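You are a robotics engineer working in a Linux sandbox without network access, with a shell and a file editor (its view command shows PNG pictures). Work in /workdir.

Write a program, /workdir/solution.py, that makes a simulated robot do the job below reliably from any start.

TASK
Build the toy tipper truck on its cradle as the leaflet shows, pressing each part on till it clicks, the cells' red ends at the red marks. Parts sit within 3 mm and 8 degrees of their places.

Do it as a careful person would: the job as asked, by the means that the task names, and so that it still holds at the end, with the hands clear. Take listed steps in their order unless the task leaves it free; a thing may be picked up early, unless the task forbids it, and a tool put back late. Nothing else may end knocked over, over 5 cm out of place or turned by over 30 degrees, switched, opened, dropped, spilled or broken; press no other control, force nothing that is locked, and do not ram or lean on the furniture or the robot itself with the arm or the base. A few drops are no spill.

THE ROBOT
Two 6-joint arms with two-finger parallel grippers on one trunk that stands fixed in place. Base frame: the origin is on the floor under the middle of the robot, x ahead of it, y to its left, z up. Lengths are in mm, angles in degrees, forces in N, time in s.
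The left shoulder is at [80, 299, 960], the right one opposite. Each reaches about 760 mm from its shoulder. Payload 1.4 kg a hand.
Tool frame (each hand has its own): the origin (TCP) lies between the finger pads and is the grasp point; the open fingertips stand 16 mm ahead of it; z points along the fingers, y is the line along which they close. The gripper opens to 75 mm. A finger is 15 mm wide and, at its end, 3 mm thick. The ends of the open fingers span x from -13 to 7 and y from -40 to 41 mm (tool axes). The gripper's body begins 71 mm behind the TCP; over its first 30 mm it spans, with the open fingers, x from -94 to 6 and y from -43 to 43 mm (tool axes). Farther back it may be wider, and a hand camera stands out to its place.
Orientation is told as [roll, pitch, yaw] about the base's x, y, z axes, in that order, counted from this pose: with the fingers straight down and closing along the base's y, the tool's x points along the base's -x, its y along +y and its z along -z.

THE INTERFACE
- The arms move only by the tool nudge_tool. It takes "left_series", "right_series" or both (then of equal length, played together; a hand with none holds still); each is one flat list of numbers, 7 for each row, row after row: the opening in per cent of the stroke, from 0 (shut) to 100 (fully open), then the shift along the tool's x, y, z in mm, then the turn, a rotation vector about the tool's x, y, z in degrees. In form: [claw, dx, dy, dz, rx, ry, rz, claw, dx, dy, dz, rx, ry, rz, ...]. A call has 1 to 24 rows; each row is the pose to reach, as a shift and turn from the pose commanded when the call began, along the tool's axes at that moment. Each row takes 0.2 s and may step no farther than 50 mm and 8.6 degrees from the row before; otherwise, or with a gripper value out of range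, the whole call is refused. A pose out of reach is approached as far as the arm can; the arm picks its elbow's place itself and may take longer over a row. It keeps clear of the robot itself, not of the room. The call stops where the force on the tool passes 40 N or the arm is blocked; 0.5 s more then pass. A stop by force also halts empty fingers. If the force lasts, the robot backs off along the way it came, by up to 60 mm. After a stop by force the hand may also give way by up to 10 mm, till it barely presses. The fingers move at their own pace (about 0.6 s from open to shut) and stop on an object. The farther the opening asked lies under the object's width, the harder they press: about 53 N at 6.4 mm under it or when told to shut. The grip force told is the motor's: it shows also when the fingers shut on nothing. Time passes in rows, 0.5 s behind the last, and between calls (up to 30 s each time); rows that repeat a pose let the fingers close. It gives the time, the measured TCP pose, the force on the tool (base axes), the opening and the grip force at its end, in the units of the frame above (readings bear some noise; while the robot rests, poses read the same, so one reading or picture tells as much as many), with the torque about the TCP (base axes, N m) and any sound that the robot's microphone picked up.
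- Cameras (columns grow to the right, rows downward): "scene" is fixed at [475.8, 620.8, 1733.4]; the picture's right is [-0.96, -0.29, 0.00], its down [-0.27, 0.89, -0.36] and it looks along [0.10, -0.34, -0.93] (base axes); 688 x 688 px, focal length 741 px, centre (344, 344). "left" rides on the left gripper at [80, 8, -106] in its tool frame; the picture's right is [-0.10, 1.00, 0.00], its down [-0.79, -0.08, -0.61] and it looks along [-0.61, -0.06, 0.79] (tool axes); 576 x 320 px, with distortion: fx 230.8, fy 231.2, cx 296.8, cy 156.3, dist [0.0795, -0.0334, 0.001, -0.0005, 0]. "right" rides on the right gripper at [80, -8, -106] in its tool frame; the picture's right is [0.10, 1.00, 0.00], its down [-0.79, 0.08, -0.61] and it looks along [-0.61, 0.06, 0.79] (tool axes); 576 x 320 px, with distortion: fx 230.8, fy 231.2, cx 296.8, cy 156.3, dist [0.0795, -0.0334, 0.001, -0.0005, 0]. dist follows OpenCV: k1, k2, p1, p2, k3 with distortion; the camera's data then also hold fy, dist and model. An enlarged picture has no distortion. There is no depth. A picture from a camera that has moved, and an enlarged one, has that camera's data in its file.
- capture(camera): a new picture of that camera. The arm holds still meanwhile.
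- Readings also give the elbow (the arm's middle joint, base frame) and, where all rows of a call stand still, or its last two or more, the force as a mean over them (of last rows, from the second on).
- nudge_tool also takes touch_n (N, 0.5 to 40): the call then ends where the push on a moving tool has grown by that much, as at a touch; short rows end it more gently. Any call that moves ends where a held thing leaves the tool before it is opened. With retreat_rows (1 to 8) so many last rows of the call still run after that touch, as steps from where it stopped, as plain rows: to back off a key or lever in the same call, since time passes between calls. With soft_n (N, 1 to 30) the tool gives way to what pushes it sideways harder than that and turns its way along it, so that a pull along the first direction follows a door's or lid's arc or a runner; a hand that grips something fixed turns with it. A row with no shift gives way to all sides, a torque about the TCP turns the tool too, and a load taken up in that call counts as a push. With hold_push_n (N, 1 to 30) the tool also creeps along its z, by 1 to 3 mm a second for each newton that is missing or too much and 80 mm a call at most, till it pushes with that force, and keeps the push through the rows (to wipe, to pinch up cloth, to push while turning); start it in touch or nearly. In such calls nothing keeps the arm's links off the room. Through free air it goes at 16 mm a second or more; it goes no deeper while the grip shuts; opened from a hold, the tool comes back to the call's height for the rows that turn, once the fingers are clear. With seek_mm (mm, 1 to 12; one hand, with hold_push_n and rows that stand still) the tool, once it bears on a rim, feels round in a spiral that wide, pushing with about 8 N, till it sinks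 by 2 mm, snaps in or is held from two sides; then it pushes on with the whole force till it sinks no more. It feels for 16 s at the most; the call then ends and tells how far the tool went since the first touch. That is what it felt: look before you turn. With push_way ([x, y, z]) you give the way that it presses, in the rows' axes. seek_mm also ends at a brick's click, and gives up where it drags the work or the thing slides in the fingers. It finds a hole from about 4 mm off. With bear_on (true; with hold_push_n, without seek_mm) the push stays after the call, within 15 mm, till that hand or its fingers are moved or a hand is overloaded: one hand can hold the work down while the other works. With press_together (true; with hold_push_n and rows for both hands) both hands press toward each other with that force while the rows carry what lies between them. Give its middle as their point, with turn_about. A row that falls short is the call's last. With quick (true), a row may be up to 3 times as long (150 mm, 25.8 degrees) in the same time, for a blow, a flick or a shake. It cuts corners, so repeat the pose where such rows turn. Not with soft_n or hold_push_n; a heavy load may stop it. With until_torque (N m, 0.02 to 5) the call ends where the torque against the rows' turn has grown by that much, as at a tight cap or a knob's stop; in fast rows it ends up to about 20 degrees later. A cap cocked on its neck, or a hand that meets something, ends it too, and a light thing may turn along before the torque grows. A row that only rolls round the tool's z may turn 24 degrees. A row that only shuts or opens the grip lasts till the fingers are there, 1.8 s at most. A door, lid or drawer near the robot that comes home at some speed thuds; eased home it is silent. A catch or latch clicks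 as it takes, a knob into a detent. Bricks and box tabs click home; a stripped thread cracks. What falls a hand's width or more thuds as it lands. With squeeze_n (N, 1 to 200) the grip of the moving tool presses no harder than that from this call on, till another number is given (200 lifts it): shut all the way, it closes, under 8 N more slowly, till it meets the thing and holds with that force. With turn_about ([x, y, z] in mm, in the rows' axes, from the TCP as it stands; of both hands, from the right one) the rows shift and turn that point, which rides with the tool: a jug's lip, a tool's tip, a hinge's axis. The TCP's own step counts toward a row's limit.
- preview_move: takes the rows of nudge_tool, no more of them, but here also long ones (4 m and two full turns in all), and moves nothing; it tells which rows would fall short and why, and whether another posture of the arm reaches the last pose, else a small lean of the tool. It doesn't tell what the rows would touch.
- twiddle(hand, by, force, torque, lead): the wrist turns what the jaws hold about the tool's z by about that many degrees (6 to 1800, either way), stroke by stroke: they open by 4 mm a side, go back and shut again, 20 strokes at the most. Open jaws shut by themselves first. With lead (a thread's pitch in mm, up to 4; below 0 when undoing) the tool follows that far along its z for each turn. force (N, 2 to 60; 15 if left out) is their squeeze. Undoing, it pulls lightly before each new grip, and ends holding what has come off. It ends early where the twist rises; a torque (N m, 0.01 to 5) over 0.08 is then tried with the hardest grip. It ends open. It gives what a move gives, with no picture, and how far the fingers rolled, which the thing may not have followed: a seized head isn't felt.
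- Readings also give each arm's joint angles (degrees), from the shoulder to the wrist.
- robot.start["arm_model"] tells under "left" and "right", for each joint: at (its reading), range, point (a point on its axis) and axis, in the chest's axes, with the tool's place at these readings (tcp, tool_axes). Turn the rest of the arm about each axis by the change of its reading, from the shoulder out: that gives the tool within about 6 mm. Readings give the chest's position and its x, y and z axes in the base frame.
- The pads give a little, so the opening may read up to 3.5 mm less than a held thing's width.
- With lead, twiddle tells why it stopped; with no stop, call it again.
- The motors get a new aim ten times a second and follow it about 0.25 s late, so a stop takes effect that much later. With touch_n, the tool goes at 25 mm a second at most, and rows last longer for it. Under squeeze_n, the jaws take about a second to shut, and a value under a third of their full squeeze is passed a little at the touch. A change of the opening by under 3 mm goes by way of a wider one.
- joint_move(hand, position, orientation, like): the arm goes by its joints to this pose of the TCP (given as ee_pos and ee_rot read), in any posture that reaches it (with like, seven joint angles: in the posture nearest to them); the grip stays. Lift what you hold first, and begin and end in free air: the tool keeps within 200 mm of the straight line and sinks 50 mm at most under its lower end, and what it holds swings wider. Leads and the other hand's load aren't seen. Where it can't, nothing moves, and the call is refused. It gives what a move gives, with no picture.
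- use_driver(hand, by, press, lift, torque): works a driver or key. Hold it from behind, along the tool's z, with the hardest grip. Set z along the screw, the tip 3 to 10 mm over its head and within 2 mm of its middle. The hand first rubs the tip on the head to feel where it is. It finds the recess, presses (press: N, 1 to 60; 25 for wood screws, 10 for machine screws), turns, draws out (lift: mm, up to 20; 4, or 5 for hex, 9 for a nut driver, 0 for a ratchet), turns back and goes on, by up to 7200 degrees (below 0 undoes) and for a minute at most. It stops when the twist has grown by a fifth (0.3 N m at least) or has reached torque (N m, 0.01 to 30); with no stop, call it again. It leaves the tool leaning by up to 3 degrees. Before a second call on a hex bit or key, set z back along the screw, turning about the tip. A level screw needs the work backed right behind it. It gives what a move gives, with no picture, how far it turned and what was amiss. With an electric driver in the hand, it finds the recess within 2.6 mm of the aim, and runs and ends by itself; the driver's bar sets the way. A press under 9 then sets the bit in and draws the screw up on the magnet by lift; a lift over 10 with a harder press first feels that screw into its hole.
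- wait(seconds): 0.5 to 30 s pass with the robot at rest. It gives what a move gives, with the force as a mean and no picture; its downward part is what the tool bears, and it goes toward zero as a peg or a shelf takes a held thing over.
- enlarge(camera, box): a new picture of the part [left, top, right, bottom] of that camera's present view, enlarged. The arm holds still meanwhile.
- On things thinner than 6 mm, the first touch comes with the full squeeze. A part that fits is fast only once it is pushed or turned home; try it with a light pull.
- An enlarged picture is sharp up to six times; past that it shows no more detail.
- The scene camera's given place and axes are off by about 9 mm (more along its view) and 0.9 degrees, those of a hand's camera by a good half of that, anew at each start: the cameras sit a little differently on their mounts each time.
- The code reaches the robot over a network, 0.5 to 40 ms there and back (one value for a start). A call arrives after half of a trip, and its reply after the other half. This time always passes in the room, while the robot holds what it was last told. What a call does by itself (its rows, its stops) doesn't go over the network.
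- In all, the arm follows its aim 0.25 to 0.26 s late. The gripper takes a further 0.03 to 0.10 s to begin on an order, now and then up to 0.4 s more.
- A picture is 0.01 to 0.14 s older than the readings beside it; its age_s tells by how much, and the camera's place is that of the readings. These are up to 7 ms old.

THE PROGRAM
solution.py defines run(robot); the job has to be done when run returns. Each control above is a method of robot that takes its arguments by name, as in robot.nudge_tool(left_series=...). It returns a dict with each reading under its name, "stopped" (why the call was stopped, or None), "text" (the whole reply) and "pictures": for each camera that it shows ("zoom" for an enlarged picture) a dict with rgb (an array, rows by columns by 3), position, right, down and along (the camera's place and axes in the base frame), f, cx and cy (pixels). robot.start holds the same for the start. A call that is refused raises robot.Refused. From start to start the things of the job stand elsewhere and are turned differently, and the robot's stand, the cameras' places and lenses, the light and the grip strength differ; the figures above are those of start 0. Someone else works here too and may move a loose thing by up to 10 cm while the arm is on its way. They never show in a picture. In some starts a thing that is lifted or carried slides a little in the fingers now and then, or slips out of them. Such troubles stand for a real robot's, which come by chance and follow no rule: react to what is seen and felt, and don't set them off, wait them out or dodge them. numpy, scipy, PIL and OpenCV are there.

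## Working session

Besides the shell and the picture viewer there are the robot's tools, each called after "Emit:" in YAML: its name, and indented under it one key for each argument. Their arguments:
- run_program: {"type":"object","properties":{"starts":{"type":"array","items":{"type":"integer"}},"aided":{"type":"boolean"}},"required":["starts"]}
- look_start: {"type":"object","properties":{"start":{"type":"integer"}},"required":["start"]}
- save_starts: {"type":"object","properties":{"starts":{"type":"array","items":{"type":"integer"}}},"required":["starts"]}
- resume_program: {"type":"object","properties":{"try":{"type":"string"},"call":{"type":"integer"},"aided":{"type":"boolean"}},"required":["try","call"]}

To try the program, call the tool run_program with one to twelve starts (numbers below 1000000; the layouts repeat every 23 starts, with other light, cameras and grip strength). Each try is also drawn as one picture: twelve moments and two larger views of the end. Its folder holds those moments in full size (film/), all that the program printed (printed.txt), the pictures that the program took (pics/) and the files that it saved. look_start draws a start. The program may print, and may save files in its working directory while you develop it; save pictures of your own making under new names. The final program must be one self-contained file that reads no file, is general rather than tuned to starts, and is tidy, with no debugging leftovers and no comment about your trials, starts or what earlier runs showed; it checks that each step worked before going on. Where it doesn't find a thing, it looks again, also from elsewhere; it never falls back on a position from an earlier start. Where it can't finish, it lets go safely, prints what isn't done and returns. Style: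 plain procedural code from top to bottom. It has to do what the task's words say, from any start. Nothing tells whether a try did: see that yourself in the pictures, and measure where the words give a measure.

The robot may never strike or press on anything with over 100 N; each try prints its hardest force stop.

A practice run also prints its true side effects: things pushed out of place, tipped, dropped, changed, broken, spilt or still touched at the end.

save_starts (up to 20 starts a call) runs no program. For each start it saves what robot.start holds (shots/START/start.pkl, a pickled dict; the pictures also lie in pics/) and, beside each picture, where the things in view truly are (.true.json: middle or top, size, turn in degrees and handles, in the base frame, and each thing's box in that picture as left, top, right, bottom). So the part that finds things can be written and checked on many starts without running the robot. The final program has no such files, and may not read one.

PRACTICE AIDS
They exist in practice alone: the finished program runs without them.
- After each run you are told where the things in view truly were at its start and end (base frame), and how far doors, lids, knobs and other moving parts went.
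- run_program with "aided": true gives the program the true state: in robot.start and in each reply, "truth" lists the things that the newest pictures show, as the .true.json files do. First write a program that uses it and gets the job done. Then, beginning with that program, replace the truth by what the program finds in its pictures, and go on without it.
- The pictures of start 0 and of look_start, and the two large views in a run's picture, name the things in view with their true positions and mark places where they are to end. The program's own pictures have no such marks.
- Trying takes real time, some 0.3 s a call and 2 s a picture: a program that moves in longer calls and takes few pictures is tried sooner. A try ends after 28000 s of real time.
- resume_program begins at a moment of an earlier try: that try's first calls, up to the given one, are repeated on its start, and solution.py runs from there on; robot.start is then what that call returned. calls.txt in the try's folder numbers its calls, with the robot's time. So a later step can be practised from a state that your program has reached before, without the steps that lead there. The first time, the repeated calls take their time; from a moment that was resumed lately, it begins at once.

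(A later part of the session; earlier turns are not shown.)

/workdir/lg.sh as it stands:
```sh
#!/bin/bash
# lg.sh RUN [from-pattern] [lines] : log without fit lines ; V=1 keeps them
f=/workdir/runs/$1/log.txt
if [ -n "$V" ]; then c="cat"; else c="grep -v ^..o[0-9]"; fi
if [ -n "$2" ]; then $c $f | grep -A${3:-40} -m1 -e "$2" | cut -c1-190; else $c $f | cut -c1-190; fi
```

```bash
cd /workdir && V=1 ./lg.sh 031_start9 "CK wheel2" 130
```

```text
== CK wheel2 call 443 clock 789.7 real 1295
 choose_grip[443] wheel at [188.7  19.3  27.5] h 1: N [-0. -4. -5.] az 90 tilt 16 final False 
  o177 locate share 0.44 n 236 d [-0.1 -0.2  1.1  0.7  0.1 -0.4] 0.9s
 grasp[448] False width 59.5  12s
 choose_grip[448] wheel at [188.6  19.   28.6] h -180: N [ 0. -3. -5.] az -90 tilt 24 final True 
  o178 locate share 0.59 n 186 d [-1.3 -0.   0.5  0.4 -0.   0.3] 0.9s
  o179 locate share 0.61 n 206 d [ 2.4  0.4 -0.7 -0.1 -0.  -0.3] 0.9s
 grasp[458] True width 42.6 in hand [ 0.4 -0.  -0.2 -0.  -0.1 -0. ] q [32.1 46.6 84.5 22.5 84.6 -7.2] 22s
  o180 locate share 0.58 n 246 d [ 0.1 -0.1  0.6 -0.4 -0.  -0. ] 0.6s
  o181 locate share 0.59 n 246 d [ 0.  -0.3  0.8 -0.4  0.   0. ] 1.3s
  o182 locate_hand share 0.36 n 819 d [-1.4 -1.7  1.1 -0.2  0.1  0.5] 1.1s
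  o183 locate_truck share 0.37 n 806 d [-0.  -0.1  0.  -0.   0.   0.1] 0.6s
  o184 locate share 0.54 n 164 d [-0.  -0.   0.1 -0.1  0.  -0. ] 1.3s
  o185 locate share 0.56 n 164 d [ 0.  -0.1  0.1 -0.2  0.1 -0.2] 1.7s
  o186 locate_hand share 0.49 n 891 d [ 0.1 -0.1 -0.1 -0.1  0.1 -0.1] 1.0s
  o187 locate_truck share 0.49 n 885 d [-0.   0.  -0.   0.  -0.  -0.1] 0.9s
  o188 locate share 0.49 n 151 d [ 0.  -0.1  0.   0.   0.  -0. ] 0.7s
  o189 locate share 0.49 n 152 d [ 0.  -0.6  0.3 -0.2  0.1 -0.1] 1.2s
  o190 locate_hand share 0.48 n 968 d [-0.9  0.4  1.4  0.1  0.2  0.1] 1.5s
  o191 locate_truck share 0.49 n 965 d [-0. -0.  0. -0.  0.  0.] 1.4s
  o192 locate share 0.59 n 170 d [ 0.   0.  -0.   0.1  0.  -0.1] 1.2s
  o193 locate share 0.61 n 169 d [ 0.   0.1 -0.   0.2  0.1 -0.1] 1.6s
  o194 locate_hand share 0.48 n 965 d [ 0.1 -0.3 -0.2 -0.1 -0.   0. ] 0.8s
  o195 locate_truck share 0.48 n 963 d [ 0. -0.  0.  0. -0. -0.] 0.7s
 offer[475] 15 calls aside [0. 0. 0.] miss [ 0.2 -1.4  0.2 -0.2  0.1  0.2] q [ 21.6  62.9  48.4  42.   86.3 -20.1] 76s
 press[477] F [ 0.  -3.  -0.3] off [ 0.2 -9.  -0.6 -1.9 -0.5  0.2] read [-1.5  4.6 -0.2] 
  [478] heard: snap
 press[478] F [ 0.  -6.  -0.6] off [-0.1 -4.  -1.2 -0.9 -0.2 -0.3] read [-0.9  7.1  0.4] 
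 press_home[478] clicked True read [-0.9  7.1  0.4] 86s
  TRUE chassis [-1.1 -0.8 40.  -1. ] 0 [('wheel', '[-62.1 -37.2  10.    0. ]', 90), ('wheel', '[ 60.3 -37.1  10.    0. ]', 90), ('wheel', '[59.7 37.1 10.   0. ]', 90)]
== CK wheel3 call 482 clock 861.5 real 1434
 choose_grip[482] wheel at [269.   19.2  27.5] h 0: N [-0. -4. -5.] az 90 tilt 16 final False 10s
  o196 locate share 0.48 n 232 d [ 3.7  1.5  0.1  0.9  0.1 -0.4] 1.9s
 grasp[487] False width 59.5  12s
 choose_grip[487] wheel at [272.8  20.7  27.6] h 180: N [ 0.  -5.5 -5. ] az -90 tilt 40 final True 
  o197 locate share 0.64 n 206 d [-0.2  0.1  1.3  0.2 -0.  -0.2] 1.5s
  o198 locate share 0.62 n 213 d [ 0.5 -0.8 -0.4 -0.1 -0.  -0.1] 1.2s
 grasp[496] True width 42.8 in hand [-1.3  0.  -0.7  0.  -0.2 -0. ] q [ 41.9  36.5 111.2 -10.5  88.4   1.9] 18s
  o199 locate share 0.63 n 252 d [-0.  -0.1 -0.1 -0.  -0.  -0. ] 0.7s
  o200 locate share 0.64 n 251 d [-0.  -0.1 -0.1 -0.  -0.2 -0.1] 0.9s
  o201 locate_hand share 0.32 n 900 d [ 1.9  0.8  0.3 -0.   0.1 -0.4] 1.6s
  o202 locate_truck share 0.42 n 794 d [ 0.1 -0.4  0.   0.  -0.  -0.4] 0.9s
  o203 locate share 0.53 n 130 d [ 0.  -0.  -0.   0.   0.  -0.1] 0.6s
  o204 locate share 0.53 n 130 d [ 0.1 -0.4  0.   0.  -0.1 -0.4] 0.8s
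  o205 locate_hand share 0.50 n 924 d [ 0.3 -0.4 -1.4 -0.1 -0.  -0.1] 1.0s
  o206 locate_truck share 0.50 n 923 d [ 0.  -0.1  0.   0.  -0.  -0.1] 1.1s
  o207 locate share 0.45 n 119 d [ 0.   0.   0.   0.2  0.  -0.1] 0.6s
  o208 locate share 0.46 n 119 d [ 0.1  0.4  0.   0.6  0.  -0.4] 1.0s
  o209 locate_hand share 0.52 n 1064 d [-2.2 -0.8  2.1  0.2  0.1  0.2] 1.1s
  o210 locate_truck share 0.53 n 1034 d [-0. -0. -0. -0.  0.  0.] 0.9s
  o211 locate share 0.52 n 125 d [ 0.  -0.   0.   0.  -0.  -0.1] 1.5s
  o212 locate share 0.51 n 124 d [ 0.  -0.  -0.  -0.  -0.2 -0.3] 0.9s
  o213 locate_hand share 0.52 n 1043 d [-0.3 -0.   0.2  0.   0.   0. ] 1.2s
  o214 locate_truck share 0.52 n 1022 d [ 0. -0.  0.  0. -0. -0.] 0.7s
  o215 locate share 0.52 n 117 d [ 0.   0.   0.   0.1 -0.  -0. ] 0.8s
  o216 locate share 0.53 n 116 d [ 0.  -0.2  0.1  0.1 -0.2 -0.3] 1.7s
  o217 locate_hand share 0.53 n 1033 d [ 0.4  0.2  0.1 -0.  -0.  -0. ] 3.0s
  o218 locate_truck share 0.53 n 1011 d [ 0. -0.  0. -0.  0.  0.] 1.5s
  o219 locate share 0.52 n 127 d [-0.   0.  -0.  -0.  -0.  -0.1] 0.5s
  o220 locate share 0.53 n 126 d [-0.   0.2 -0.1 -0.  -0.2 -0.3] 0.6s
  o221 locate_hand share 0.51 n 1023 d [-0.5 -0.1  0.1  0.   0.1  0. ] 1.1s
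  o222 locate_truck share 0.52 n 1007 d [-0. -0. -0.  0. -0. -0.] 1.8s
 offer[529] 31 calls aside [0. 0. 0.] miss [-0.8 -0.5  0.   0.1  0.1  0.2] q [  8.1  68.2  43.2  30.7  71.9 -29.8] 140s
 press[531] F [ 0.  -3.  -0.3] off [-1.5 -5.9  2.5 -0.3  0.1  0.4] read [ 1.6 -1.7 -0.2] 
 press[532] F [ 0.  -6.  -0.6] off [-2.8 -3.   4.   0.2 -0.   0.4] read [0.6 3.9 2.1] 
 press_home[532] clicked False read [0.6 3.9 2.1] 150s
  [533] heard: snap
  o223 locate share 0.52 n 106 d [ 0.1 -0.   0.   0.3 -0.  -0.1] 0.6s
  o224 locate share 0.52 n 105 d [ 0.2  0.2  0.   0.7 -0.3 -0.3] 0.9s
  o225 locate_hand share 0.27 n 1102 d [ 2.4  1.2 -0.8 -0.1 -0.1 -0.2] 1.1s
  o226 locate_truck share 0.28 n 1059 d [-0.   0.2 -0.  -0.   0.   0.1] 0.6s
  [535] heard: pop
  o227 locate share 0.40 n 114 d [-0.  -0.  -0.   0.2  0.  -0. ] 0.5s
  o228 locate share 0.41 n 114 d [ 0.   0.5 -0.1  0.5  0.2  0.1] 0.7s
  o229 locate_hand share 0.23 n 1149 d [-0.   0.7  0.8  0.1  0.1 -0. ] 1.2s
  o230 locate_truck share 0.21 n 1093 d [ 0.   0.1 -0.  -0.   0.   0. ] 0.8s
  o231 locate share 0.42 n 115 d [ 0.  -0.   0.   0.1 -0.   0. ] 0.6s
  o232 locate share 0.42 n 115 d [ 0.   0.3 -0.   0.3  0.   0.2] 0.8s
  o233 locate_hand share 0.20 n 1122 d [ 0.1  0.4  0.4  0.1  0.  -0.1] 1.6s
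wheel: the truck doesn't show as it should
  o234 locate_hand share 0.11 n 778 d [ 1.9 -0.5 -0.8 -0.2 -0.3 -0.1] 1.4s
wheel: the truck doesn't show as it should
  o235 locate_hand share 0.09 n 860 d [ 0.6  1.2  2.2  0.1  0.3 -0.2] 1.7s
wheel: the truck doesn't show as it should
  o236 locate_hand share 0.11 n 861 d [-1.3 -1.5  1.6 -0.1  0.1 -0.1] 1.8s
wheel: the truck doesn't show as it should
  o237 locate_hand share 0.13 n 970 d [-1.1  2.3  5.4  0.6  0.4 -0.1] 1.7s
wheel: the truck doesn't show as it should
  o238 locate_hand share 0.17 n 976 d [-2.3  2.1  7.9  0.7  0.5  0.3] 2.6s
wheel: the truck doesn't show as it should
  o239 locate_hand share 0.15 n 1016 d [-0.6  2.9  7.8  0.7  0.4 -0.1] 1.4s
wheel: the truck doesn't show as it should
  o240 locate_hand share 0.16 n 971 d [-1.5  2.8  8.   0.7  0.5  0.2] 2.1s
wheel: the truck doesn't show as it should
  o241 locate_hand share 0.14 n 972 d [-1.2  2.3  5.3  0.5  0.5  0.1] 1.6s
wheel: the truck doesn't show as it should
  o242 locate_hand share 0.14 n 975 d [ 3.   6.3  7.9  0.9  0.7 -0.8] 2.2s
wheel: the truck doesn't show as it should
  o243 locate_hand share 0.15 n 972 d [-1.7  1.7  4.5  0.7  0.1  0.2] 3.2s
wheel: the truck doesn't show as it should
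  o244 locate_hand share 0.19 n 992 d [-1.2  2.5  8.5  0.8  0.3  0.2] 2.1s
wheel: the truck doesn't show as it should
  o245 locate_hand share 0.16 n 960 d [ 0.2  3.3  7.6  0.7  0.5 -0.4] 3.5s
wheel: the truck doesn't show as it should
  o246 locate_hand share 0.18 n 1016 d [-1.7  1.5  8.6  0.6  0.4  0.1] 3.6s
wheel: the truck doesn't show as it should
  o247 locate_hand share 0.17 n 983 d [-0.9  2.8  7.4  0.7  0.5  0.1] 2.7s
wheel: the truck doesn't show as it should
  o248 locate_hand share 0.17 n 1018 d [-0.3  2.8  7.3  0.8  0.1  0. ] 2.4s
wheel: the truck doesn't show as it should
  o249 locate_hand share 0.17 n 998 d [-1.2  2.1  8.1  0.5  0.5  0.3] 2.5s
wheel: the truck doesn't show as it should
  o250 locate_hand share 0.17 n 976 d [-0.5  2.5  7.6  0.6  0.5 -0.3] 2.4s
wheel: the truck doesn't show as it should
  o251 locate_hand share 0.17 n 938 d [-1.3  1.9  8.4  0.6  0.4  0.2] 3.0s
wheel: the truck doesn't show as it should
  o252 locate_hand share 0.17 n 887 d [-1.1  1.7  8.3  0.6  0.6 -0.2] 1.5s
wheel: the truck doesn't show as it should
  o253 locate_hand share 0.17 n 940 d [ 2.8  5.5  6.7  0.6  0.9 -0.9] 2.7s
wheel: the truck doesn't show as it should
  o254 locate_hand share 0.17 n 943 d [0.  3.1 8.1 0.5 0.7 0. ] 2.6s
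wheel: the truck doesn't show as it should
  TRUE chassis [-0.4  1.4 47.  -3. ] 4 [('wheel', '[-63.  -37.4  15.   -0. ]', 88), ('wheel', '[ 58.9 -38.1   7.   -0. ]', 88), ('wheel', '[58.5 36.2  5.  -0. ]', 92), ('wheel', '[-64.2  53.
== CK wheel3 call 669 clock 1154.9 real 2025
the wheel can't be fitted
  o255 locate share 0.61 n 251 d [-0.1 -0.1 -0.  -0.1 -0.  -0. ] 0.6s
  o256 locate share 0.62 n 250 d [-0.1 -0.1 -0.  -0.2 -0.1 -0.1] 1.3s
 press[681] F [ 0.  0. -2.] off [-0.3 -3.  -1.7 -0.4 -0.   0.1] read [-0.7 -0.6  3.6] 
 set_down[684] [190.2 -39.8  28.8] h -180 37s
Not fitted: wheel, cab, bed, beacon
```

```bash
cd /workdir && ./lg.sh 031_start3 "CK ready" 200 | grep -v "TRUE" | cut -c1-150
```

```text
== CK ready call 42 clock 113.8 real 231
 choose_grip[42] chassis at [ 15.8 -78.8   0. ] h 8: N [50. -0.  8.] az 180 tilt 26 final True 
 grasp[71] True width 53.5 in hand [-2.4  0.  -4.2 -0.   0.   0. ] q [ 20.2  48.4  85.1  37.6 116.1  69. ] 52s
 offer[82] 9 calls aside [0. 0. 0.] miss [-0.6  0.3  0.8 -0.1  0.1 -0.1] q [ 21.9  59.5  51.6  57.  115.   63. ] 32s
 press[84] F [ 0.   0.  -3.3] off [ 1.  -0.  -0.9 -0.2 -0.3  0. ] read [-0.   0.6  3.7] 
 press[85] F [ 0.   0.  -6.6] off [ 1.5 -0.5 -1.6 -0.1 -0.2 -0. ] read [0.  0.  9.5] 
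 press_home[85] clicked False read [0.  0.  9.5] 38s
 how_far_out[86] 1.2 
 sits[92] True [ 1.2 -0.6  0.1 -0.7 -0.2  0. ] 
== CK chassis1 call 93 clock 197.5 real 342
 choose_grip[93] axle at [  58.9 -179.7    0. ] h 91: N [-6.   0.   8.5] az -0 tilt 28 final True 
 grasp[104] True width 28.8 in hand [-1.8  0.   0.3  0.  -0.2  0. ] q [  1.7  26.7 125.3   5.1  72.7 -40. ] 19s
 offer[115] 9 calls aside [0. 0. 0.] miss [ 0.9  0.6  0.2 -0.  -0.  -0.2] q [ 21.7  60.7  45.7  64.4 109.9  63.1] 33s
 press[117] F [ 0.   0.  -3.3] off [-0.8  0.2 -0.4 -0.1  0.4  0.1] read [-0.4  0.6  5.7] 
 press[118] F [ 0.   0.  -6.6] off [-0.8  0.2 -0.8 -0.2  0.3  0.2] read [0.1 0.5 8.5] 
 press[119] F [  0.   0. -11.] off [-0.1  0.2 -2.2 -0.2  0.2  0.1] read [ 0.2  1.3 13.6] 
 press[120] F [  0.    0.  -15.4] off [ 0.4 -0.5 -3.5 -0.5  0.1  0.1] read [ 1.5 -1.9 15. ] 
 press[121] F [  0.    0.  -20.9] off [ 1.  -0.9 -5.  -0.6  0.2  0. ] read [ 1.6 -1.8 21.3] 
 press_home[121] clicked False read [ 1.6 -1.8 21.3] 44s
 how_far_out[122] 0.7 
 sits[128] True [ 1.4 -0.5  2.  -0.3 -3.2 -0.3] 
  [134] heard: snap
 press[134] F [ 0.  0. -3.] off [ 1.1 -1.6 -1.8 -0.3 -0.1 -0. ] read [0.5 1.8 3.8] 
 poke[137] clicked True 12s
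== CK axle1 call 138 clock 268.4 real 439
 choose_grip[138] gearbox at [ -26.5 -179.6    0. ] h 91: N [-6.   0.  12.5] az -0 tilt 16 final False 
 grasp[149] True width 25.2 in hand [-2.1  0.  -3.8  0.  -0.3  0. ] q [ -2.7  42.6  94.2  31.3  79.6 -47. ] 23s
 press[158] F [ 0.  0. -2.] off [ 0.9 -0.6 -0.7 -0.2 -0.1  0. ] read [ 0.7 -1.6  4.9] 
 set_down[161] [  62.6 -179.2    0. ] h 24 23s
 choose_grip[161] gearbox at [  62.6 -179.2    0. ] h 24: N [-1.   0.  12.5] az 180 tilt 44 final True 
 grasp[173] True width 25.3 in hand [-1.7  0.  -1.5  0.   0.6 -0. ] q [ 20.9  37.2 110.1  32.7 135.6  88.7] 22s
 offer[187] 12 calls aside [0. 0. 0.] miss [-0.5  0.1  0.1 -0.1  0.  -0.1] q [ 16.3  63.9  45.8  44.5 128.9  50.7] 50s
 press[189] F [ 0.   0.  -3.3] off [ 0.5  0.3 -0.3  0.1  0.1  0. ] read [-1.5  1.3  3.8] 
  [190] heard: snap
 press[190] F [ 0.   0.  -6.6] off [ 0.7  0.5 -2.3  0.1 -0.1  0. ] read [-1.4  1.4  9.1] 
 press_home[190] clicked True read [-1.4  1.4  9.1] 58s
== CK gearbox1 call 194 clock 366.2 real 584
 choose_grip[194] cell at [ 172.7 -161.9   12.5] h 0: N [ 5.  -0.  -3.5] az 180 tilt 24 final True 
 grasp[204] True width 13.0 in hand [-0.5  0.  -2.8  0.   0.3  0. ] q [ 29.7  25.7 124.6  22.  114.3  71.4] 17s
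 offer[215] 9 calls aside [0. 0. 0.] miss [ 0.1  0.3 -0.8 -0.   0.   0.1] q [ 19.3  57.4  54.9  51.4 120.2  58.6] 41s
 press[217] F [ 0  0 -1] off [-0.3 -0.1  4.  -0.1  0.2  0.3] read [ 1.7 -2.5  2.2] 
 press[218] F [ 2  0 -2] off [-1.5  1.2  4.  -0.2  0.8 -0.1] read [-1.   0.1  5.3] 
 press[219] F [ 5  0 -2] off [ 3.2  1.3  1.  -0.3  0.2 -0.4] read [-4.6 -0.1  3.7] 
 press[220] F [ 4  0 -3] off [ 4.2  0.7  0.5 -0.4  0.3 -0.4] read [-0.4 -1.4  2.8] 
 press[221] F [ 0.   0.  -3.3] off [-0.6 -0.9  0.7 -0.5  0.7  0. ] read [ 0.4 -1.6  5.9] 
 press[222] F [ 0.   0.  -6.6] off [-0.3 -0.6 -0.  -0.7  0.6  0. ] read [-1.   1.1  6.5] 
  [223] heard: snap
 press[223] F [  0.   0. -11.] off [ 1.2 -0.6 -2.8 -0.7  0.3 -0.1] read [ 1.8 -0.9 10. ] 
 press_home[223] clicked True read [ 1.8 -0.9 10. ] 56s
== CK cell1 call 227 clock 415.7 real 670
 choose_grip[227] cell at [ 172.5 -123.4   12.5] h 0: N [-5.   0.  -3.5] az -0 tilt 16 final False 
 grasp[238] True width 12.9 in hand [ 1.2  0.  -1.7  0.  -0.5  0. ] q [  25.4   35.8  106.1   42.7   75.4 -112.5] 23s
 press[249] F [ 0.  0. -2.] off [-0.3  1.6 -0.2  0.6  0.  -0. ] read [ 0.7 -0.1  3.1] 
 set_down[252] [ 175.9 -125.4   13.2] h -180 29s
 choose_grip[252] cell at [ 175.9 -125.4   13.2] h -180: N [-5.   0.  -3.5] az -0 tilt 32 final True 
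 grasp[261] True width 12.7 in hand [-0.9  0.  -0.3  0.  -0.4  0. ] q [ 36.   31.3 115.9  25.2 122.3  77.1] 15s
 offer[275] 12 calls aside [0. 0. 0.] miss [-0.8  0.5  2.5 -0.   0.3  0.2] q [ 22.9  59.8  52.2  49.5 127.6  60.1] 52s
 press[277] F [ 0  0 -1] off [-1.3  0.9  3.5  0.2  1.   0.1] read [0.5 1.2 4.4] 
 press[278] F [ 2  0 -2] off [ 0.8  1.6  1.   0.1  0.3 -0. ] read [-3.   0.5  2.7] 
 press[279] F [ 5  0 -2] off [ 2.5  1.8 -0.4  0.2  0.1 -0.2] read [-4.  -0.7  3.3] 
  [280] heard: snap
 press[280] F [ 4  0 -3] off [ 2.8  1.6 -0.9 -0.   1.2 -0.1] read [-1.8 -0.9  4.3] 
 press_home[280] clicked True read [-1.8 -0.9  4.3] 62s
== CK cell2 call 284 clock 512.1 real 814
 choose_grip[284] cover at [-137.9 -159.3    0. ] h 0: N [ 6. -0.  9.] az 180 tilt 34 final True 
 grasp[294] True width 53.2 in hand [-0.1  0.  -1.5 -0.   0.4  0. ] q [ -4.1  51.1  82.6  18.2 112.8  33.6] 16s
 offer[305] 9 calls aside [0. 0. 0.] miss [-0.8 -0.4 -1.2 -0.3  0.   0.2] q [ 21.   58.4  51.6  53.3 121.4  59.6] 38s
  [306] heard: snap
 press_home[306] clicked True read [ 0.1 -0.8  0.4] 44s
== CK cover1 call 310 clock 555.4 real 885
 choose_grip[310] wheel at [188.6 -41.3  27.5] h 0: N [-0. -4. -5.] az 90 tilt 32 final True 
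 grasp[319] True width 42.5 in hand [-0.7  0.   0.5  0.   0.2  0. ] q [ 29.8  31.8 113.7   2.7  82.9 -14.7] 19s
 offer[331] 10 calls aside [0. 0. 0.] miss [ 0.3  1.   0.2  0.2 -0.  -0.1] q [  0.7  53.2  68.6  32.9  68.7 -41.4] 49s
 press[333] F [ 0.   3.  -0.3] off [-0.   7.2  0.8  1.2  0.6 -0.7] read [ 1.3 -2.4 -0.1] 
  [334] heard: snap
 press[334] F [ 0.   6.  -0.6] off [-0.2  3.   0.9  0.7  0.2 -0.8] read [ 3.3 -7.7  1.1] 
 press_home[334] clicked True read [ 3.3 -7.7  1.1] 59s
== CK wheel1 call 338 clock 602.7 real 977
 choose_grip[338] wheel at [268.7 -41.3  27.5] h 0: N [-0. -4. -5.] az 90 tilt 36 final True 
 grasp[348] True width 42.6 in hand [-2.5 -0.  -0.7  0.   0.1  0. ] q [ 41.7  28.2 122.8  -7.5  88.8  -4.5] 20s
 offer[363] 13 calls aside [0. 0. 0.] miss [-0.5  1.7  0.6  0.3  0.2 -0.2] q [ 11.4  34.8 104.8   8.   71.2 -29.8] 63s
 press[365] F [ 0.   3.  -0.3] off [-0.1  5.3  1.8  0.9  0.2 -0.4] read [ 1.2 -3.1  0.3] 
  [366] heard: snap
 press[366] F [ 0.   6.  -0.6] off [ 0.4  1.9  0.8  0.6  0.3 -0.3] read [ 0.8 -7.1 -0.2] 
 press_home[366] clicked True read [ 0.8 -7.1 -0.2] 73s
== CK wheel2 call 370 clock 656.5 real 1084
 choose_grip[370] wheel at [188.1  19.1  27.5] h 1: N [-0. -4. -5.] az 90 tilt 16 final False 
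 grasp[375] False width 59.6  12s
 choose_grip[375] wheel at [186.7  18.6  29.5] h 180: N [ 0. -3. -5.] az -90 tilt 24 final True 
 grasp[385] True width 42.7 in hand [-1.5 -0.  -0.6 -0.  -0.  -0. ] q [ 32.7  46.9  84.3  22.5  85.3 -13.3] 23s
 offer[410] 23 calls aside [0. 0. 0.] miss [ 0.3  0.1  0.  -0.1 -0.   0.3] q [ 22.2  63.7  47.   43.3  87.9 -24.9] 100s
 press[412] F [ 0.  -3.  -0.3] off [ 0.6 -3.6  0.2 -0.5 -0.  -0.1] read [-0.9  5.6 -0.5] 
  [413] heard: snap
 press[413] F [ 0.  -6.  -0.6] off [ 1.4 -7.8 -0.8 -1.7 -0.2 -0.1] read [-1.1  7.4  1.2] 
 press_home[413] clicked True read [-1.1  7.4  1.2] 112s
== CK wheel3 call 417 clock 739.4 real 1251
 choose_grip[417] wheel at [268.3  19.2  27.5] h 1: N [-0. -4. -5.] az 90 tilt 16 final False 
 grasp[422] False width 59.5  10s
 choose_grip[422] wheel at [270.6  17.   27.9] h 179: N [ 0.  -5.5 -5. ] az -90 tilt 40 final True 
 grasp[431] True width 42.8 in hand [-0.2  0.  -0.4  0.   0.1 -0. ] q [ 42.1  37.2 110.1 -10.2  88.9  -3.8] 19s
 offer[451] 18 calls aside [0. 0. 0.] miss [ 0.4 -0.  -0.9 -0.1 -0.2  0.1] q [  8.5  67.6  44.4  29.6  73.1 -34.5] 82s
 press[453] F [ 0.  -3.  -0.3] off [-2.  -3.  -0.8 -0.5  0.1  0.3] read [-1.8  4.7 -0.5] 
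 press[454] F [ 0.  -6.  -0.6] off [-2.5 -5.8  2.5 -0.9 -0.   1. ] read [ 0.6  3.2 -0.1] 
  [455] heard: snap
 press[455] F [  0. -10.  -1.] off [-2.4 -7.7  1.3 -1.1 -0.2  0.8] read [-0.7  9.9  0.2] 
 press_home[455] clicked True read [-0.7  9.9  0.2] 95s
== CK wheel4 call 459 clock 812.4 real 1391
 choose_grip[459] cab at [-164.   -79.1    0. ] h 5: N [ 4. -0. 30.] az 180 tilt 42 final True 
 grasp[468] True width 51.2 in hand [ 0.4  0.  -1.7  0.   0.2 -0. ] q [  2.8  65.6  51.7  32.6 123.6  42.6] 22s
 offer[481] 11 calls aside [0. 0. 0.] miss [ 1.   0.3 -1.2 -0.3 -0.2 -0.3] q [ 29.2  49.9  63.1  52.2 131.5  68.1] 58s
  [483] heard: snap
 press[483] F [ 0.   0.  -3.3] off [ 0.1 -0.3 -0.4  0.2  0.2  0.2] read [-0.7  1.7  3.6] 
 press_home[483] clicked True read [-0.7  1.7  3.6] 66s
== CK cab1 call 487 clock 862.2 real 1491
 choose_grip[487] bed at [-235.6    8.2    0. ] h -2: N [59.5 -6.  33. ] az 102 tilt 54 final False 
 grasp[501] True width 1.9 in hand [-0.7 -1.3 -0.5 -9.6 -0.2 -7. ] q [ -6.4  72.7  44.5  16.3  57.8 -29.8] 35s
 press[513] F [ 0.  0. -2.] off [-0.6  0.5  1.   0.2  0.3  0.2] read [ 0.6 -1.6  2.2] 
 set_down[516] [ -23.3 -178.6    0. ] h 12 37s
 choose_grip[516] bed at [ -23.3 -178.6    0. ] h 12: N [ 0.  0. 14.] az 180 tilt 42 final True 
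 grasp[527] True width 57.1 in hand [-0.6  0.   0.1  0.   0.1 -0. ] q [  8.7  37.4 108.8  13.3 129.   57.8] 28s
 offer[544] 15 calls aside [0. 0. 0.] miss [ 0.3  0.   1.9 -0.  -0.2  0.1] q [ 18.6  59.1  48.5  49.6 127.9  54.9] 70s
 press[546] F [ 0.   0.  -3.3] off [ 0.9  0.9  0.3 -0.2  0.1  0.1] read [ 0.4 -1.4  2.5] 
  [547] heard: snap
 press[547] F [ 0.   0.  -6.6] off [ 0.9  0.6 -1.9 -0.3 -0.2  0. ] read [-0.6 -1.1  6. ] 
 press_home[547] clicked True read [-0.6 -1.1  6. ] 78s
== CK bed1 call 551 clock 977.7 real 1691
 choose_grip[551] beacon at [-241.9  -75.8    0. ] h 144: N [-3.  0.  4.] az -0 tilt 44 final True 
 grasp[562] True width 14.9 in hand [-3.3  0.  -0.9  0.  -0.2  0. ] q [-8.1 73.7 45.3 15.5 91.6 -0.8] 20s
 offer[576] 12 calls aside [0. 0. 0.] miss [-0.5 -0.3  0.2 -0.1  0.2 -0.2] q [21.3 29.5 97.6  9.  99.   7.2] 58s
  [578] heard: snap
 press[578] F [ 0.   0.  -3.3] off [ 0.1  0.1 -3.3 -0.  -0.1  0.2] read [ 0.6 -1.3  3.9] 
 press_home[578] clicked True read [ 0.6 -1.3  3.9] 66s
== CK beacon1 call 582 clock 1032.9 real 1787
The truck is built.
```

```bash
cd /workdir && ./lg.sh 031_start5 "CK ready" 200 | grep -v "TRUE" | cut -c1-150
```

```text
== CK ready call 45 clock 117.1 real 236
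 choose_grip[45] chassis at [ 10.1 -90.2   0. ] h 6: N [50. -0.  8.] az 180 tilt 26 final True 
 grasp[53] True width 53.2 in hand [-0.6  0.  -1.7 -0.   0.   0. ] q [ 17.9  45.4  90.3  33.5 113.8  63.6] 15s
 offer[67] 12 calls aside [0. 0. 0.] miss [-0.1  0.2  1.7 -0.2  0.1 -0.2] q [ 21.1  57.7  55.   54.2 113.2  61.7] 35s
 press[69] F [ 0.   0.  -3.3] off [ 0.6 -0.1  0.2  0.1 -0.1  0.1] read [-0.9  0.2  4.9] 
 press[70] F [ 0.   0.  -6.6] off [ 1.5 -0.4 -0.9 -0.1 -0.2  0.1] read [ 0.1 -0.5  7. ] 
 press_home[70] clicked False read [ 0.1 -0.5  7. ] 41s
 how_far_out[71] 1.7 
 sits[77] True [-0.2 -0.4  0.1 -1.1 -0.6  0. ] 
== CK chassis1 call 78 clock 164.9 real 311
 choose_grip[78] axle at [  52.4 -193.5    0. ] h 102: N [-6.   0.   8.5] az -0 tilt 28 final True 
 grasp[89] True width 28.9 in hand [-1.2  0.  -1.   0.   0.   0. ] q [ -0.1  25.4 128.5   1.   75.2 -31.7] 18s
 offer[101] 10 calls aside [0. 0. 0.] miss [ 0.1  0.7  0.3  0.1 -0.1 -0.2] q [ 21.2  60.6  46.6  63.6 108.5  61.7] 42s
 press[103] F [ 0.   0.  -3.3] off [-0.1  0.3  0.5 -0.1  0.5  0.3] read [-0.2  0.8  4.6] 
 press[104] F [ 0.   0.  -6.6] off [ 0.4 -0.  -0.8 -0.2  0.5  0.1] read [-0.  -1.3  9.8] 
 press[105] F [  0.   0. -11.] off [ 0.6 -0.4 -1.7 -0.5  0.4  0.1] read [ 1.4 -1.3 11.8] 
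 press[106] F [  0.    0.  -15.4] off [ 0.9 -0.3 -2.6 -0.4  0.3  0.2] read [-0.6  1.9 18.6] 
 press[107] F [  0.    0.  -20.9] off [ 0.9 -1.5 -3.8 -0.6  0.1  0.3] read [ 0.5 -0.8 21.5] 
 press_home[107] clicked False read [ 0.5 -0.8 21.5] 53s
 how_far_out[108] 0.6 
 sits[114] True [-0.1  0.2  1.7  0.3  5.2 -0.1] 
 press[120] F [ 0.  0. -3.] off [ 2.  -0.2 -1.3  0.1 -0.3  0.2] read [ 0.5 -1.5  2.7] 
  [121] heard: snap
 press[121] F [ 0.  0. -6.] off [ 2.7 -0.2 -2.5 -0.2 -0.3  0. ] read [ 0.6 -1.1  5.8] 
 poke[124] clicked True 12s
== CK axle1 call 125 clock 237.5 real 416
 choose_grip[125] gearbox at [ -75.2 -211.4    0. ] h 91: N [-6.   0.  12.5] az -0 tilt 24 final False 
 grasp[135] True width 24.8 in hand [-2.2  0.  -0.3  0.  -0.1  0. ] q [-13.8  43.6  92.5  30.5  69.3 -58.5] 18s
 press[144] F [ 0.  0. -2.] off [ 0.2 -0.6  1.  -0.2  0.1  0.1] read [-1.5  0.7  5.8] 
 set_down[147] [  59.2 -195.4    0. ] h 36 24s
 choose_grip[147] gearbox at [  59.2 -195.4    0. ] h 36: N [-1.   0.  12.5] az 180 tilt 44 final True 
gearbox: the gearbox isn't where it was
 spot gearbox 1.30 [  53.3 -194.4] h 35
 choose_grip[162] gearbox at [  53.3 -194.4    0. ] h 35: N [-1.   0.  12.5] az 180 tilt 44 final True 
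 grasp[172] True width 25.2 in hand [-0.8  0.  -0.2  0.   0.2 -0. ] q [ 18.3  38.  108.2  39.4 133.8  97.2] 19s
 offer[185] 11 calls aside [0. 0. 0.] miss [0.3 0.  0.1 0.2 0.1 0.1] q [ 15.7  64.3  44.8  45.4 127.3  49.8] 45s
  [187] heard: snap
 press[187] F [ 0.   0.  -3.3] off [-0.7  0.6 -0.8 -0.   0.  -0.1] read [-1.5  1.8  7.4] 
 press_home[187] clicked True read [-1.5  1.8  7.4] 52s
== CK gearbox1 call 191 clock 357.9 real 585
 choose_grip[191] cell at [ 173.  -161.8   12.5] h -0: N [ 5.  -0.  -3.5] az 180 tilt 24 final True 
 grasp[200] True width 12.8 in hand [ 0.3  0.  -2.4  0.   0.8  0. ] q [ 29.2  25.6 124.8  21.2 113.   70.4] 16s
 offer[215] 13 calls aside [0. 0. 0.] miss [ 0.4  0.4  0.  -0.1 -0.3 -0.3] q [ 18.8  57.8  54.6  51.2 119.3  57.8] 61s
 press[217] F [ 0  0 -1] off [-1.   0.8  4.8 -0.   0.8  0.1] read [0.3 0.1 3.6] 
 press[218] F [ 2  0 -2] off [ 2.   2.6  2.4 -0.2  0.4 -0.2] read [-0.7 -1.4  1.8] 
 press[219] F [ 5  0 -2] off [ 3.5  2.   1.1 -0.5  0.1 -0.3] read [-4.7  0.1  5.7] 
 press[220] F [ 4  0 -3] off [ 4.3  1.   0.7 -0.5  0.8  0. ] read [-1.3 -2.8  4.8] 
  [221] heard: snap
 press[221] F [ 0.   0.  -3.3] off [ 0.6  0.   0.8 -0.6  1.   0.3] read [ 1.6 -3.3  5.9] 
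 press_home[221] clicked True read [ 1.6 -3.3  5.9] 76s
== CK cell1 call 225 clock 413.0 real 688
 choose_grip[225] cell at [ 172.8 -123.3   12.5] h 0: N [-5.   0.  -3.5] az -0 tilt 16 final False 
 grasp[235] True width 12.7 in hand [-1.5  0.  -1.   0.   0.2  0. ] q [  24.8   36.6  105.    43.7   74.2 -113.6] 22s
 press[245] F [ 0.  0. -2.] off [-0.3 -0.2 -0.8 -0.2 -0.   0.2] read [-0.1  0.6  3.3] 
 set_down[248] [ 173.4 -162.7   15.4] h -180 29s
 choose_grip[248] cell at [ 173.4 -162.7   15.4] h -180: N [-5.   0.  -3.5] az -0 tilt 32 final True 
 grasp[257] True width 12.8 in hand [ 0.1  0.  -1.2  0.  -0.3  0. ] q [ 34.1  25.1 127.   19.3 120.8  74.7] 14s
 offer[267] 8 calls aside [0. 0. 0.] miss [ 0.5  0.5  1.1  0.1 -0.1  0.3] q [ 22.5  59.8  53.1  48.1 127.2  58.8] 34s
 press[269] F [ 0  0 -1] off [-1.   0.5  3.9  0.   1.  -0.1] read [ 1.7 -3.9  3. ] 
 press[270] F [ 2  0 -2] off [-0.2  1.9  3.7  0.3  1.2 -0.1] read [-1.4  2.8  6.1] 
 press[271] F [ 5  0 -2] off [ 3.1  1.6  0.6 -0.1  0.5 -0.3] read [-4.6 -2.1  5. ] 
 press[272] F [ 4  0 -3] off [ 3.5  1.4 -0.2 -0.5  1.  -0.2] read [-1.4 -3.3  4.7] 
 press[273] F [ 0.   0.  -3.3] off [-1.2 -0.5  0.6 -0.6  1.2  0.2] read [ 0.9 -0.6  4.8] 
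  [274] heard: snap
 press[274] F [ 0.   0.  -6.6] off [-0.1 -0.7 -0.8 -0.7  1.1  0.2] read [ 1.1 -0.9  7.9] 
 press_home[274] clicked True read [ 1.1 -0.9  7.9] 47s
== CK cell2 call 278 clock 498.1 real 815
 choose_grip[278] cover at [-177.4 -135.7    0. ] h -3: N [ 6. -0.  9.] az 180 tilt 34 final True 
 grasp[288] True width 53.3 in hand [-0.4  0.  -1.4 -0.   0.8  0. ] q [ -5.7  60.4  64.7  24.9 109.4  28.3] 16s
 offer[299] 9 calls aside [0. 0. 0.] miss [ 0.4  0.   0.8  0.2  0.1 -0.2] q [ 20.3  59.   51.3  53.4 120.3  58.5] 36s
  [300] heard: snap
 press_home[300] clicked True read [-2.1  0.   0.2] 42s
== CK cover1 call 304 clock 539.0 real 885
 choose_grip[304] wheel at [188.8 -41.2  27.5] h 0: N [-0. -4. -5.] az 90 tilt 32 final True 
 grasp[312] True width 42.6 in hand [-1.7  0.  -1.2  0.  -0.   0. ] q [ 29.3  32.4 113.2   3.2  81.4 -15.7] 19s
 offer[327] 13 calls aside [0. 0. 0.] miss [-0.1 -0.3 -0.2  0.  -0.   0.1] q [  0.5  55.3  64.8  36.   67.4 -43.7] 59s
 press[329] F [ 0.   3.  -0.3] off [ 1.9 -0.6 -1.1 -0.5 -0.4  0. ] read [ 1.3 -5.5  0.2] 
 press[330] F [ 0.   6.  -0.6] off [ 2.2 -0.  -1.  -0.2 -0.3  0.1] read [-0.  -6.2  0.6] 
 press[331] F [ 0. 10. -1.] off [ 2.7 -0.2 -0.9 -0.1 -0.3 -0.1] read [  2.2 -11.6   1.6] 
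 press[332] F [ 0.  14.  -1.4] off [ 2.8  0.1 -0.5  0.1 -0.2 -0.2] read [  1.3 -16.4   0.8] 
 press_home[332] clicked False read [  1.3 -16.4   0.8] 72s
 offer[338] 5 calls aside [-0.2  0.   1.2] miss [ 0.4  2.5  0.1  0.  -0.1 -0.3] q [  0.2  54.9  65.5  35.9  67.2 -44. ] 33s
 press[340] F [ 0.   3.  -0.3] off [ 1.   6.3  0.7  0.9  0.4 -0.3] read [ 0.1 -0.9 -0.5] 
  [341] heard: snap
 press[341] F [ 0.   6.  -0.6] off [ 0.7  2.   1.5  0.2  0.3 -0.1] read [ 0.5 -6.6  1. ] 
 press_home[341] clicked True read [ 0.5 -6.6  1. ] 44s
== CK wheel1 call 345 clock 610.7 real 1038
 choose_grip[345] wheel at [269.4 -41.2  27.5] h 0: N [-0. -4. -5.] az 90 tilt 36 final True 
 grasp[355] True width 42.6 in hand [-2.9 -0.  -1.9  0.  -0.1  0. ] q [ 41.3  28.4 122.6  -7.4  87.6  -5.2] 22s
 offer[367] 10 calls aside [0. 0. 0.] miss [ 0.1  1.7 -0.1  0.2 -0.   0.1] q [ 10.9  35.6 103.4   9.5  69.7 -31.5] 54s
 press[369] F [ 0.   3.  -0.3] off [ 0.3  5.6  0.2  0.8  0.2 -0.4] read [ 0.3 -2.  -0.1] 
  [370] heard: snap
 press[370] F [ 0.   6.  -0.6] off [ 0.5  1.6  0.5  0.7 -0.2 -0.1] read [ 3.1 -8.7  0.8] 
 press_home[370] clicked True read [ 3.1 -8.7  0.8] 65s
== CK wheel2 call 374 clock 659.1 real 1138
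 choose_grip[374] wheel at [188.5  19.1  27.5] h 1: N [-0. -4. -5.] az 90 tilt 16 final False 
 grasp[379] False width 59.6  11s
 choose_grip[379] wheel at [184.6  19.4  30.2] h 180: N [ 0. -3. -5.] az -90 tilt 24 final True 
 grasp[387] True width 42.5 in hand [-0.8 -0.  -0.8 -0.   0.1 -0. ] q [ 32.2  47.2  83.9  22.9  84.  -13.9] 16s
 offer[403] 14 calls aside [0. 0. 0.] miss [ 0.1 -0.5 -0.2  0.  -0.   0.2] q [ 21.7  64.3  45.7  44.4  86.  -26.7] 68s
 press[405] F [ 0.  -3.  -0.3] off [-0.2 -4.4 -1.1 -0.9  0.   0.2] read [-1.3  4.8  0.8] 
  [406] heard: snap
 press[406] F [ 0.  -6.  -0.6] off [ 0.  -6.1 -1.4 -1.2  0.1  0.1] read [-1.6  7.8 -1.2] 
 press_home[406] clicked True read [-1.6  7.8 -1.2] 80s
== CK wheel3 call 410 clock 720.4 real 1262
 choose_grip[410] wheel at [269.   19.2  27.5] h 1: N [-0. -4. -5.] az 90 tilt 16 final False 
 grasp[415] False width 60.5  10s
 choose_grip[415] wheel at [269.1  16.2  28.9] h 180: N [ 0.  -5.5 -5. ] az -90 tilt 40 final True 
 grasp[423] True width 42.7 in hand [-3.2  0.  -1.1  0.   0.1 -0. ] q [ 41.7  37.3 110.6 -10.6  87.4  -4.6] 17s
 offer[444] 19 calls aside [0. 0. 0.] miss [ 0.8  0.1 -1.   0.3  0.   0.1] q [  7.9  69.5  40.9  32.6  71.3 -36.1] 93s
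 press[446] F [ 0.  -3.  -0.3] off [-1.9 -1.5  2.6  0.3  0.5  0.3] read [-3.   5.3 -1. ] 
 press_home[446] clicked False read [-3.   5.3 -1. ] 102s
 offer[458] 11 calls aside [-0.1  0.   1.2] miss [-0.2  0.2  0.3  0.3  0.1  0.2] q [  7.9  69.   41.9  31.9  71.9 -35. ] 65s
 press[460] F [ 0.  -3.  -0.3] off [-1.6 -0.3  1.3  0.1  0.3 -0.1] read [-1.4  6.2 -1. ] 
 press[461] F [ 0.  -6.  -0.6] off [-2.  -0.4  0.1  0.1  0.4  0.1] read [ 1.   5.9 -0.8] 
 press[462] F [  0. -10.  -1.] off [-2.1 -0.4  0.4 -0.4  0.2  0.2] read [-1.8 11.6 -0.8] 
 press[463] F [  0.  -14.   -1.4] off [-2.4 -0.8  0.8 -0.4  0.3  0.3] read [ 0.3 11.6 -0.7] 
 press_home[463] clicked False read [ 0.3 11.6 -0.7] 78s
 offer[477] 13 calls aside [ 0.1  0.  -1.2] miss [1.  0.3 0.4 0.2 0.3 0. ] q [  7.8  69.1  42.4  31.1  72.  -34.8] 60s
 press[479] F [ 0.  -3.  -0.3] off [-0.7 -1.6  2.5 -0.2  0.3  0.3] read [ 1.5  0.1 -1.2] 
 press[480] F [ 0.  -6.  -0.6] off [-1.6 -0.7  4.4  0.1  0.8  0.2] read [-2.   7.9  0.5] 
 press_home[480] clicked False read [-2.   7.9  0.5] 71s
 offer[502] 21 calls aside [1.2 0.  0.1] miss [ 0.4  0.2 -0.3  0.   0.1 -0.1] q [  8.1  67.8  44.7  29.6  72.5 -34.3] 88s
 press_home[503] clicked False read [-1.   2.8 -0.9] 96s
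 offer[525] 21 calls aside [-1.2  0.  -0. ] miss [-0.5  0.3  0.4  0.4  0.2 -0. ] q [  8.   68.6  43.1  30.7  72.4 -34.7] 81s
 press_home[526] clicked False read [-0.7  1.6 -0.2] 87s
 offer[537] 10 calls aside [-0.1  0.   2.5] miss [ 0.4  0.6  0.9  0.2 -0.1  0. ] q [  8.1  67.8  44.3  29.9  72.7 -34.7] 46s
 press[539] F [ 0.  -3.  -0.3] off [-1.8 -0.2  1.5 -0.   0.6  0. ] read [-0.2  3.8 -0.9] 
 press[540] F [ 0.  -6.  -0.6] off [-2.5 -0.1  1.4  0.3  0.5  0. ] read [-1.  10.1  0.6] 
 press[541] F [  0. -10.  -1.] off [-2.4 -0.8 -1.6 -0.3  0.2  0.1] read [-0.  10.  -0.2] 
 press[542] F [  0.  -14.   -1.4] off [-2.9 -0.3 -2.6 -0.1  0.6  0.1] read [ 0.5 14.5  0.1] 
 press_home[542] clicked False read [ 0.5 14.5  0.1] 58s
 offer[556] 13 calls aside [ 0.1  0.  -2.5] miss [ 1.   1.2  0.   0.4  0.1 -0.3] q [  8.   68.1  44.7  29.3  73.  -34.3] 53s
 press[558] F [ 0.  -3.  -0.3] off [-0.7 -1.2  2.1 -0.1  0.   0.1] read [1.2 3.2 0.1] 
 press[559] F [ 0.  -6.  -0.6] off [-1.6 -0.6  3.8 -0.3 -0.   0.6] read [-2.2  9.7  1.5] 
 press_home[559] clicked False read [-2.2  9.7  1.5] 64s
 press[568] F [ 0.  0. -2.] off [ 0.7 -2.  -0.7 -0.   0.1  0.3] read [-0.7 -1.3  5.1] 
 set_down[571] [270.8  14.5  28.2] h 180 30s
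 choose_grip[571] wheel at [270.8  14.5  28.2] h 180: N [ 0.  -5.5 -5. ] az -90 tilt 40 final True 
 grasp[580] True width 42.6 in hand [-1.6  0.   0.6  0.   0.1 -0. ] q [ 41.7  36.3 112.  -11.1  87.6  -4. ] 15s
 offer[599] 17 calls aside [0. 0. 0.] miss [ 0.3  0.1  0.1 -0.  -0.1 -0.1] q [  8.   67.2  45.6  28.9  72.4 -34.4] 64s
 press[601] F [ 0.  -3.  -0.3] off [-0.9 -1.2 -0.1 -0.1  0.1  0. ] read [-0.5  3.4 -1.6] 
 press[602] F [ 0.  -6.  -0.6] off [-2.2 -5.5  2.1 -0.5 -0.3  0.5] read [-1.6  7.2  0.4] 
  [603] heard: snap
 press[603] F [  0. -10.  -1.] off [-1.5 -5.2 -2.1 -0.9 -0.5  0.7] read [-1.7 10.8 -0.1] 
 press_home[603] clicked True read [-1.7 10.8 -0.1] 74s
== CK wheel4 call 607 clock 1099.9 real 2005
 choose_grip[607] cab at [-162.6  -58.3    0. ] h -12: N [ 4. -0. 30.] az 180 tilt 38 final True 
 grasp[616] True width 51.2 in hand [-2.3  0.  -1.5  0.  -0.   0. ] q [  1.   65.4  51.7  28.7 110.   25.4] 17s
 offer[630] 12 calls aside [0. 0. 0.] miss [-0.1 -0.   1.5  0.1  0.1 -0.2] q [ 28.2  50.4  61.6  53.8 128.1  66.2] 62s
  [632] heard: snap
 press[632] F [ 0.   0.  -3.3] off [ 0.2  0.5 -0.5  0.   0.2  0. ] read [0.5 1.9 6.7] 
 press_home[632] clicked True read [0.5 1.9 6.7] 70s
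== CK cab1 call 636 clock 1155.0 real 2101
 choose_grip[636] bed at [-198.5   26.2    0. ] h 1: N [59.5 -6.  33. ] az 90 tilt 54 final False 
 grasp[649] True width 1.8 in hand [ 1.6  0.  -1.6  0.   0.3  0. ] q [ -4.6  71.7  45.1  21.   52.5 -37. ] 32s
 press[660] F [ 0.  0. -2.] off [ 0.1  0.   3.3 -0.1 -0.1  0.4] read [ 0.1 -1.4  6.8] 
 set_down[663] [  59.2 -195.4    0. ] h -36 38s
 choose_grip[663] bed at [  59.2 -195.4    0. ] h -36: N [ 0.  0. 14.] az 180 tilt 42 final True 
 grasp[675] True width 57.0 in hand [ 0.3  0.   1.2  0.   0.4 -0. ] q [  9.8  20.4 144.3 -25.8 101.5  10.6] 27s
 offer[688] 11 calls aside [0. 0. 0.] miss [-0.1  0.6  4.   0.3  0.4 -0.3] q [ 18.2  59.7  47.6  50.5 126.8  53.4] 49s
  [689] heard: snap
 press_home[689] clicked True read [-0.  -1.   1.8] 55s
== CK bed1 call 693 clock 1263.7 real 2273
 choose_grip[693] beacon at [-283.3  -75.5    0. ] h 145: N [-3.  0.  4.] az -0 tilt 52 final True 
 grasp[705] True width 14.6 in hand [-0.2  0.   0.8  0.   0.3  0. ] q [-10.7  78.7  40.3   7.1  89.6  -2.4] 21s
 offer[716] 9 calls aside [0. 0. 0.] miss [-0.3  0.4  0.9  0.2  0.  -0. ] q [ 22.   24.8 113.9 -14.7 100.9   6.5] 43s
  [718] heard: snap
 press[718] F [ 0.   0.  -3.3] off [-0.7  1.2 -2.7  0.   0.2  0.3] read [-2.   3.2  2. ] 
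 press_home[718] clicked True read [-2.   3.2  2. ] 51s
== CK beacon1 call 722 clock 1313.0 real 2358
The truck is built.
```

```bash
cd /workdir && V=1 ./lg.sh 031_start1 "CK wheel1" 32; sed -n '465,480p' runs/031_start1/calls.txt | cut -c1-200; head -3 runs/031_start1/calls.txt | cut -c1-300
```

```text
== CK wheel1 call 456 clock 783.1 real 1310
 choose_grip[456] wheel at [268.4 -41.4  27.5] h 0: N [-0. -4. -5.] az 90 tilt 36 final True 
  o189 locate share 0.57 n 249 d [ 2.6  2.   0.7 -0.4 -0.1  0.1] 1.0s
  o190 locate share 0.57 n 271 d [ 0.4  1.1 -1.4  0.1 -0.  -0.2] 1.1s
 grasp[466] True width 42.5 in hand [-2.5 -0.   0.8  0.  -0.2  0. ] q [ 42.5  26.6 124.4  -8.6  89.6  -0.9] 24s
  o191 locate share 0.55 n 315 d [-0.1  0.3  0.1 -0.1 -0.  -0.1] 0.7s
  o192 locate share 0.57 n 313 d [-0.2  0.5  0.  -0.3 -0.6 -0.6] 1.1s
  o193 locate_hand share 0.32 n 930 d [-2.1 -0.  -1.7  0.  -0.1  0.1] 1.9s
  o194 locate_truck share 0.37 n 595 d [-0.3 -0.  -0.  -0.   0.  -0.2] 1.2s
  o195 locate share 0.55 n 317 d [ 0.   0.1 -0.  -0.3 -0.  -0.1] 0.8s
  o196 locate share 0.56 n 316 d [-0.   0.3 -0.1 -0.6 -0.4 -0.4] 1.3s
  o197 locate_hand share 0.37 n 804 d [ 0.1  0.4 -0.3  0.  -0.1  0. ] 1.3s
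  o198 locate_truck share 0.33 n 421 d [-0.2  0.3  0.  -0.   0.  -0.1] 0.8s
  o199 locate share 0.04 n 308 d [-0.1 -0.1 -0.3 -0.   0.   0. ] 1.6s
  o200 locate share 0.08 n 300 d [ 0.9 -0.7  2.  -4.3 -0.2 -0.3] 1.8s
wheel: the wheel doesn't show in the fingers
  [477] stopped in row 1 (left hand): the held thing left the tool; the commanded pose is now the measured one
wheel: the wheel left the fingers
 spot wheel 1.02 [-213.3  -45.7] h 5
 spot wheel 0.69 [-190.9  -44.1] h 7
 spot wheel 0.67 [ 352.9 -251.7] h 8
wheel: the hand can't get at the wheel
wheel: the hand can't get at the wheel
wheel: the hand can't get at the wheel
wheel: the hand can't get at the wheel
wheel: the hand can't get at the wheel
wheel: the hand can't get at the wheel
wheel: the hand can't get at the wheel
wheel: the hand can't get at the wheel
wheel: the hand can't get at the wheel
wheel: the hand can't get at the wheel
wheel: the hand can't get at the wheel
wheel: the hand can't get at the wheel
465 798.3 s enlarge
466 800.6 s nudge_tool
467 801.6 s nudge_tool
468 801.6 s enlarge
469 808.5 s nudge_tool
470 809.6 s nudge_tool
471 810.4 s joint_move
472 810.4 s enlarge
473 813.5 s enlarge
474 820.2 s nudge_tool
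475 821.9 s nudge_tool
476 821.9 s enlarge
477 825.0 s nudge_tool
478 825.9 s nudge_tool
479 827.1 s nudge_tool
480 827.8 s joint_move
1 1.3 s joint_move
2 2.6 s joint_move
3 2.6 s capture
```

```bash
cd /workdir && grep -h -i -E "left the tool|thud|slid|slip" runs/*/log.txt runs/*/printed.txt 2>/dev/null | cut -c1-200 | sort | uniq -c | sort -rn | head -20; grep -l -i -E "left the tool|thud" runs/*/log.txt runs/*/printed.txt; ls runs | tr '\n' ' '
```

```text
      1 {'stopped': None, 'text': 'clock: 0.0\nleft_ee_pos: [272.4, 286.1, 1027.0]\nleft_ee_rot: [0.3, 0.1, 0.0]\nleft_wrist_force: [-0.5, -0.2, 0.5]\nleft_wrist_torque: [0.01, 0.01, -0.04]\nleft_width: 74.9\
      1 slide 6 [ 2.2 -0.8 -5.4 -0.   7.3  0.1] [-7.1  1.8  3.5] 13.0 
      1 slide 4 [ 0.9 -0.7 -5.4 -0.2  7.4  0.3] [-4.5  0.6  3.1] 13.0 
      1 slide 2 [-0.5 -0.9 -4.8 -0.2  7.5  0.3] [-3.4  2.   1.6] 13.0 
      1   [632] heard: thud
      1   [631] heard: thud | stopped in row 3 (left hand): the held thing left the tool; the commanded pose is now the measured one
      1   [477] stopped in row 1 (left hand): the held thing left the tool; the commanded pose is now the measured one
      1   [100] stopped in row 8 (left hand): the held thing left the tool; the commanded pose is now the measured one
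runs/031_start1/log.txt
runs/016_start1/printed.txt
runs/026_start0/printed.txt
002_start0 003_start0 004_start0 005_start0 005_start1 005_start10 005_start11 005_start2 005_start6 006_start0 006_start1 006_start10 006_start2 007_start0 008_start0 009_start0 011_start0 012_start0 013_start0 014_start0 015_start0 016_start1 017_start1 018_start1 019_start1 020_start0 020_start2 021_start2 022_start0 023_start0 024_start0 025_start0 026_start0 027_start0 028_start0 029_start0 029_start1 029_start10 029_start11 029_start2 029_start3 029_start4 029_start5 029_start6 029_start7 029_start8 029_start9 030_start1 030_start28 030_start8 030_start9 031_start1 031_start3 031_start5 031_start9 
```

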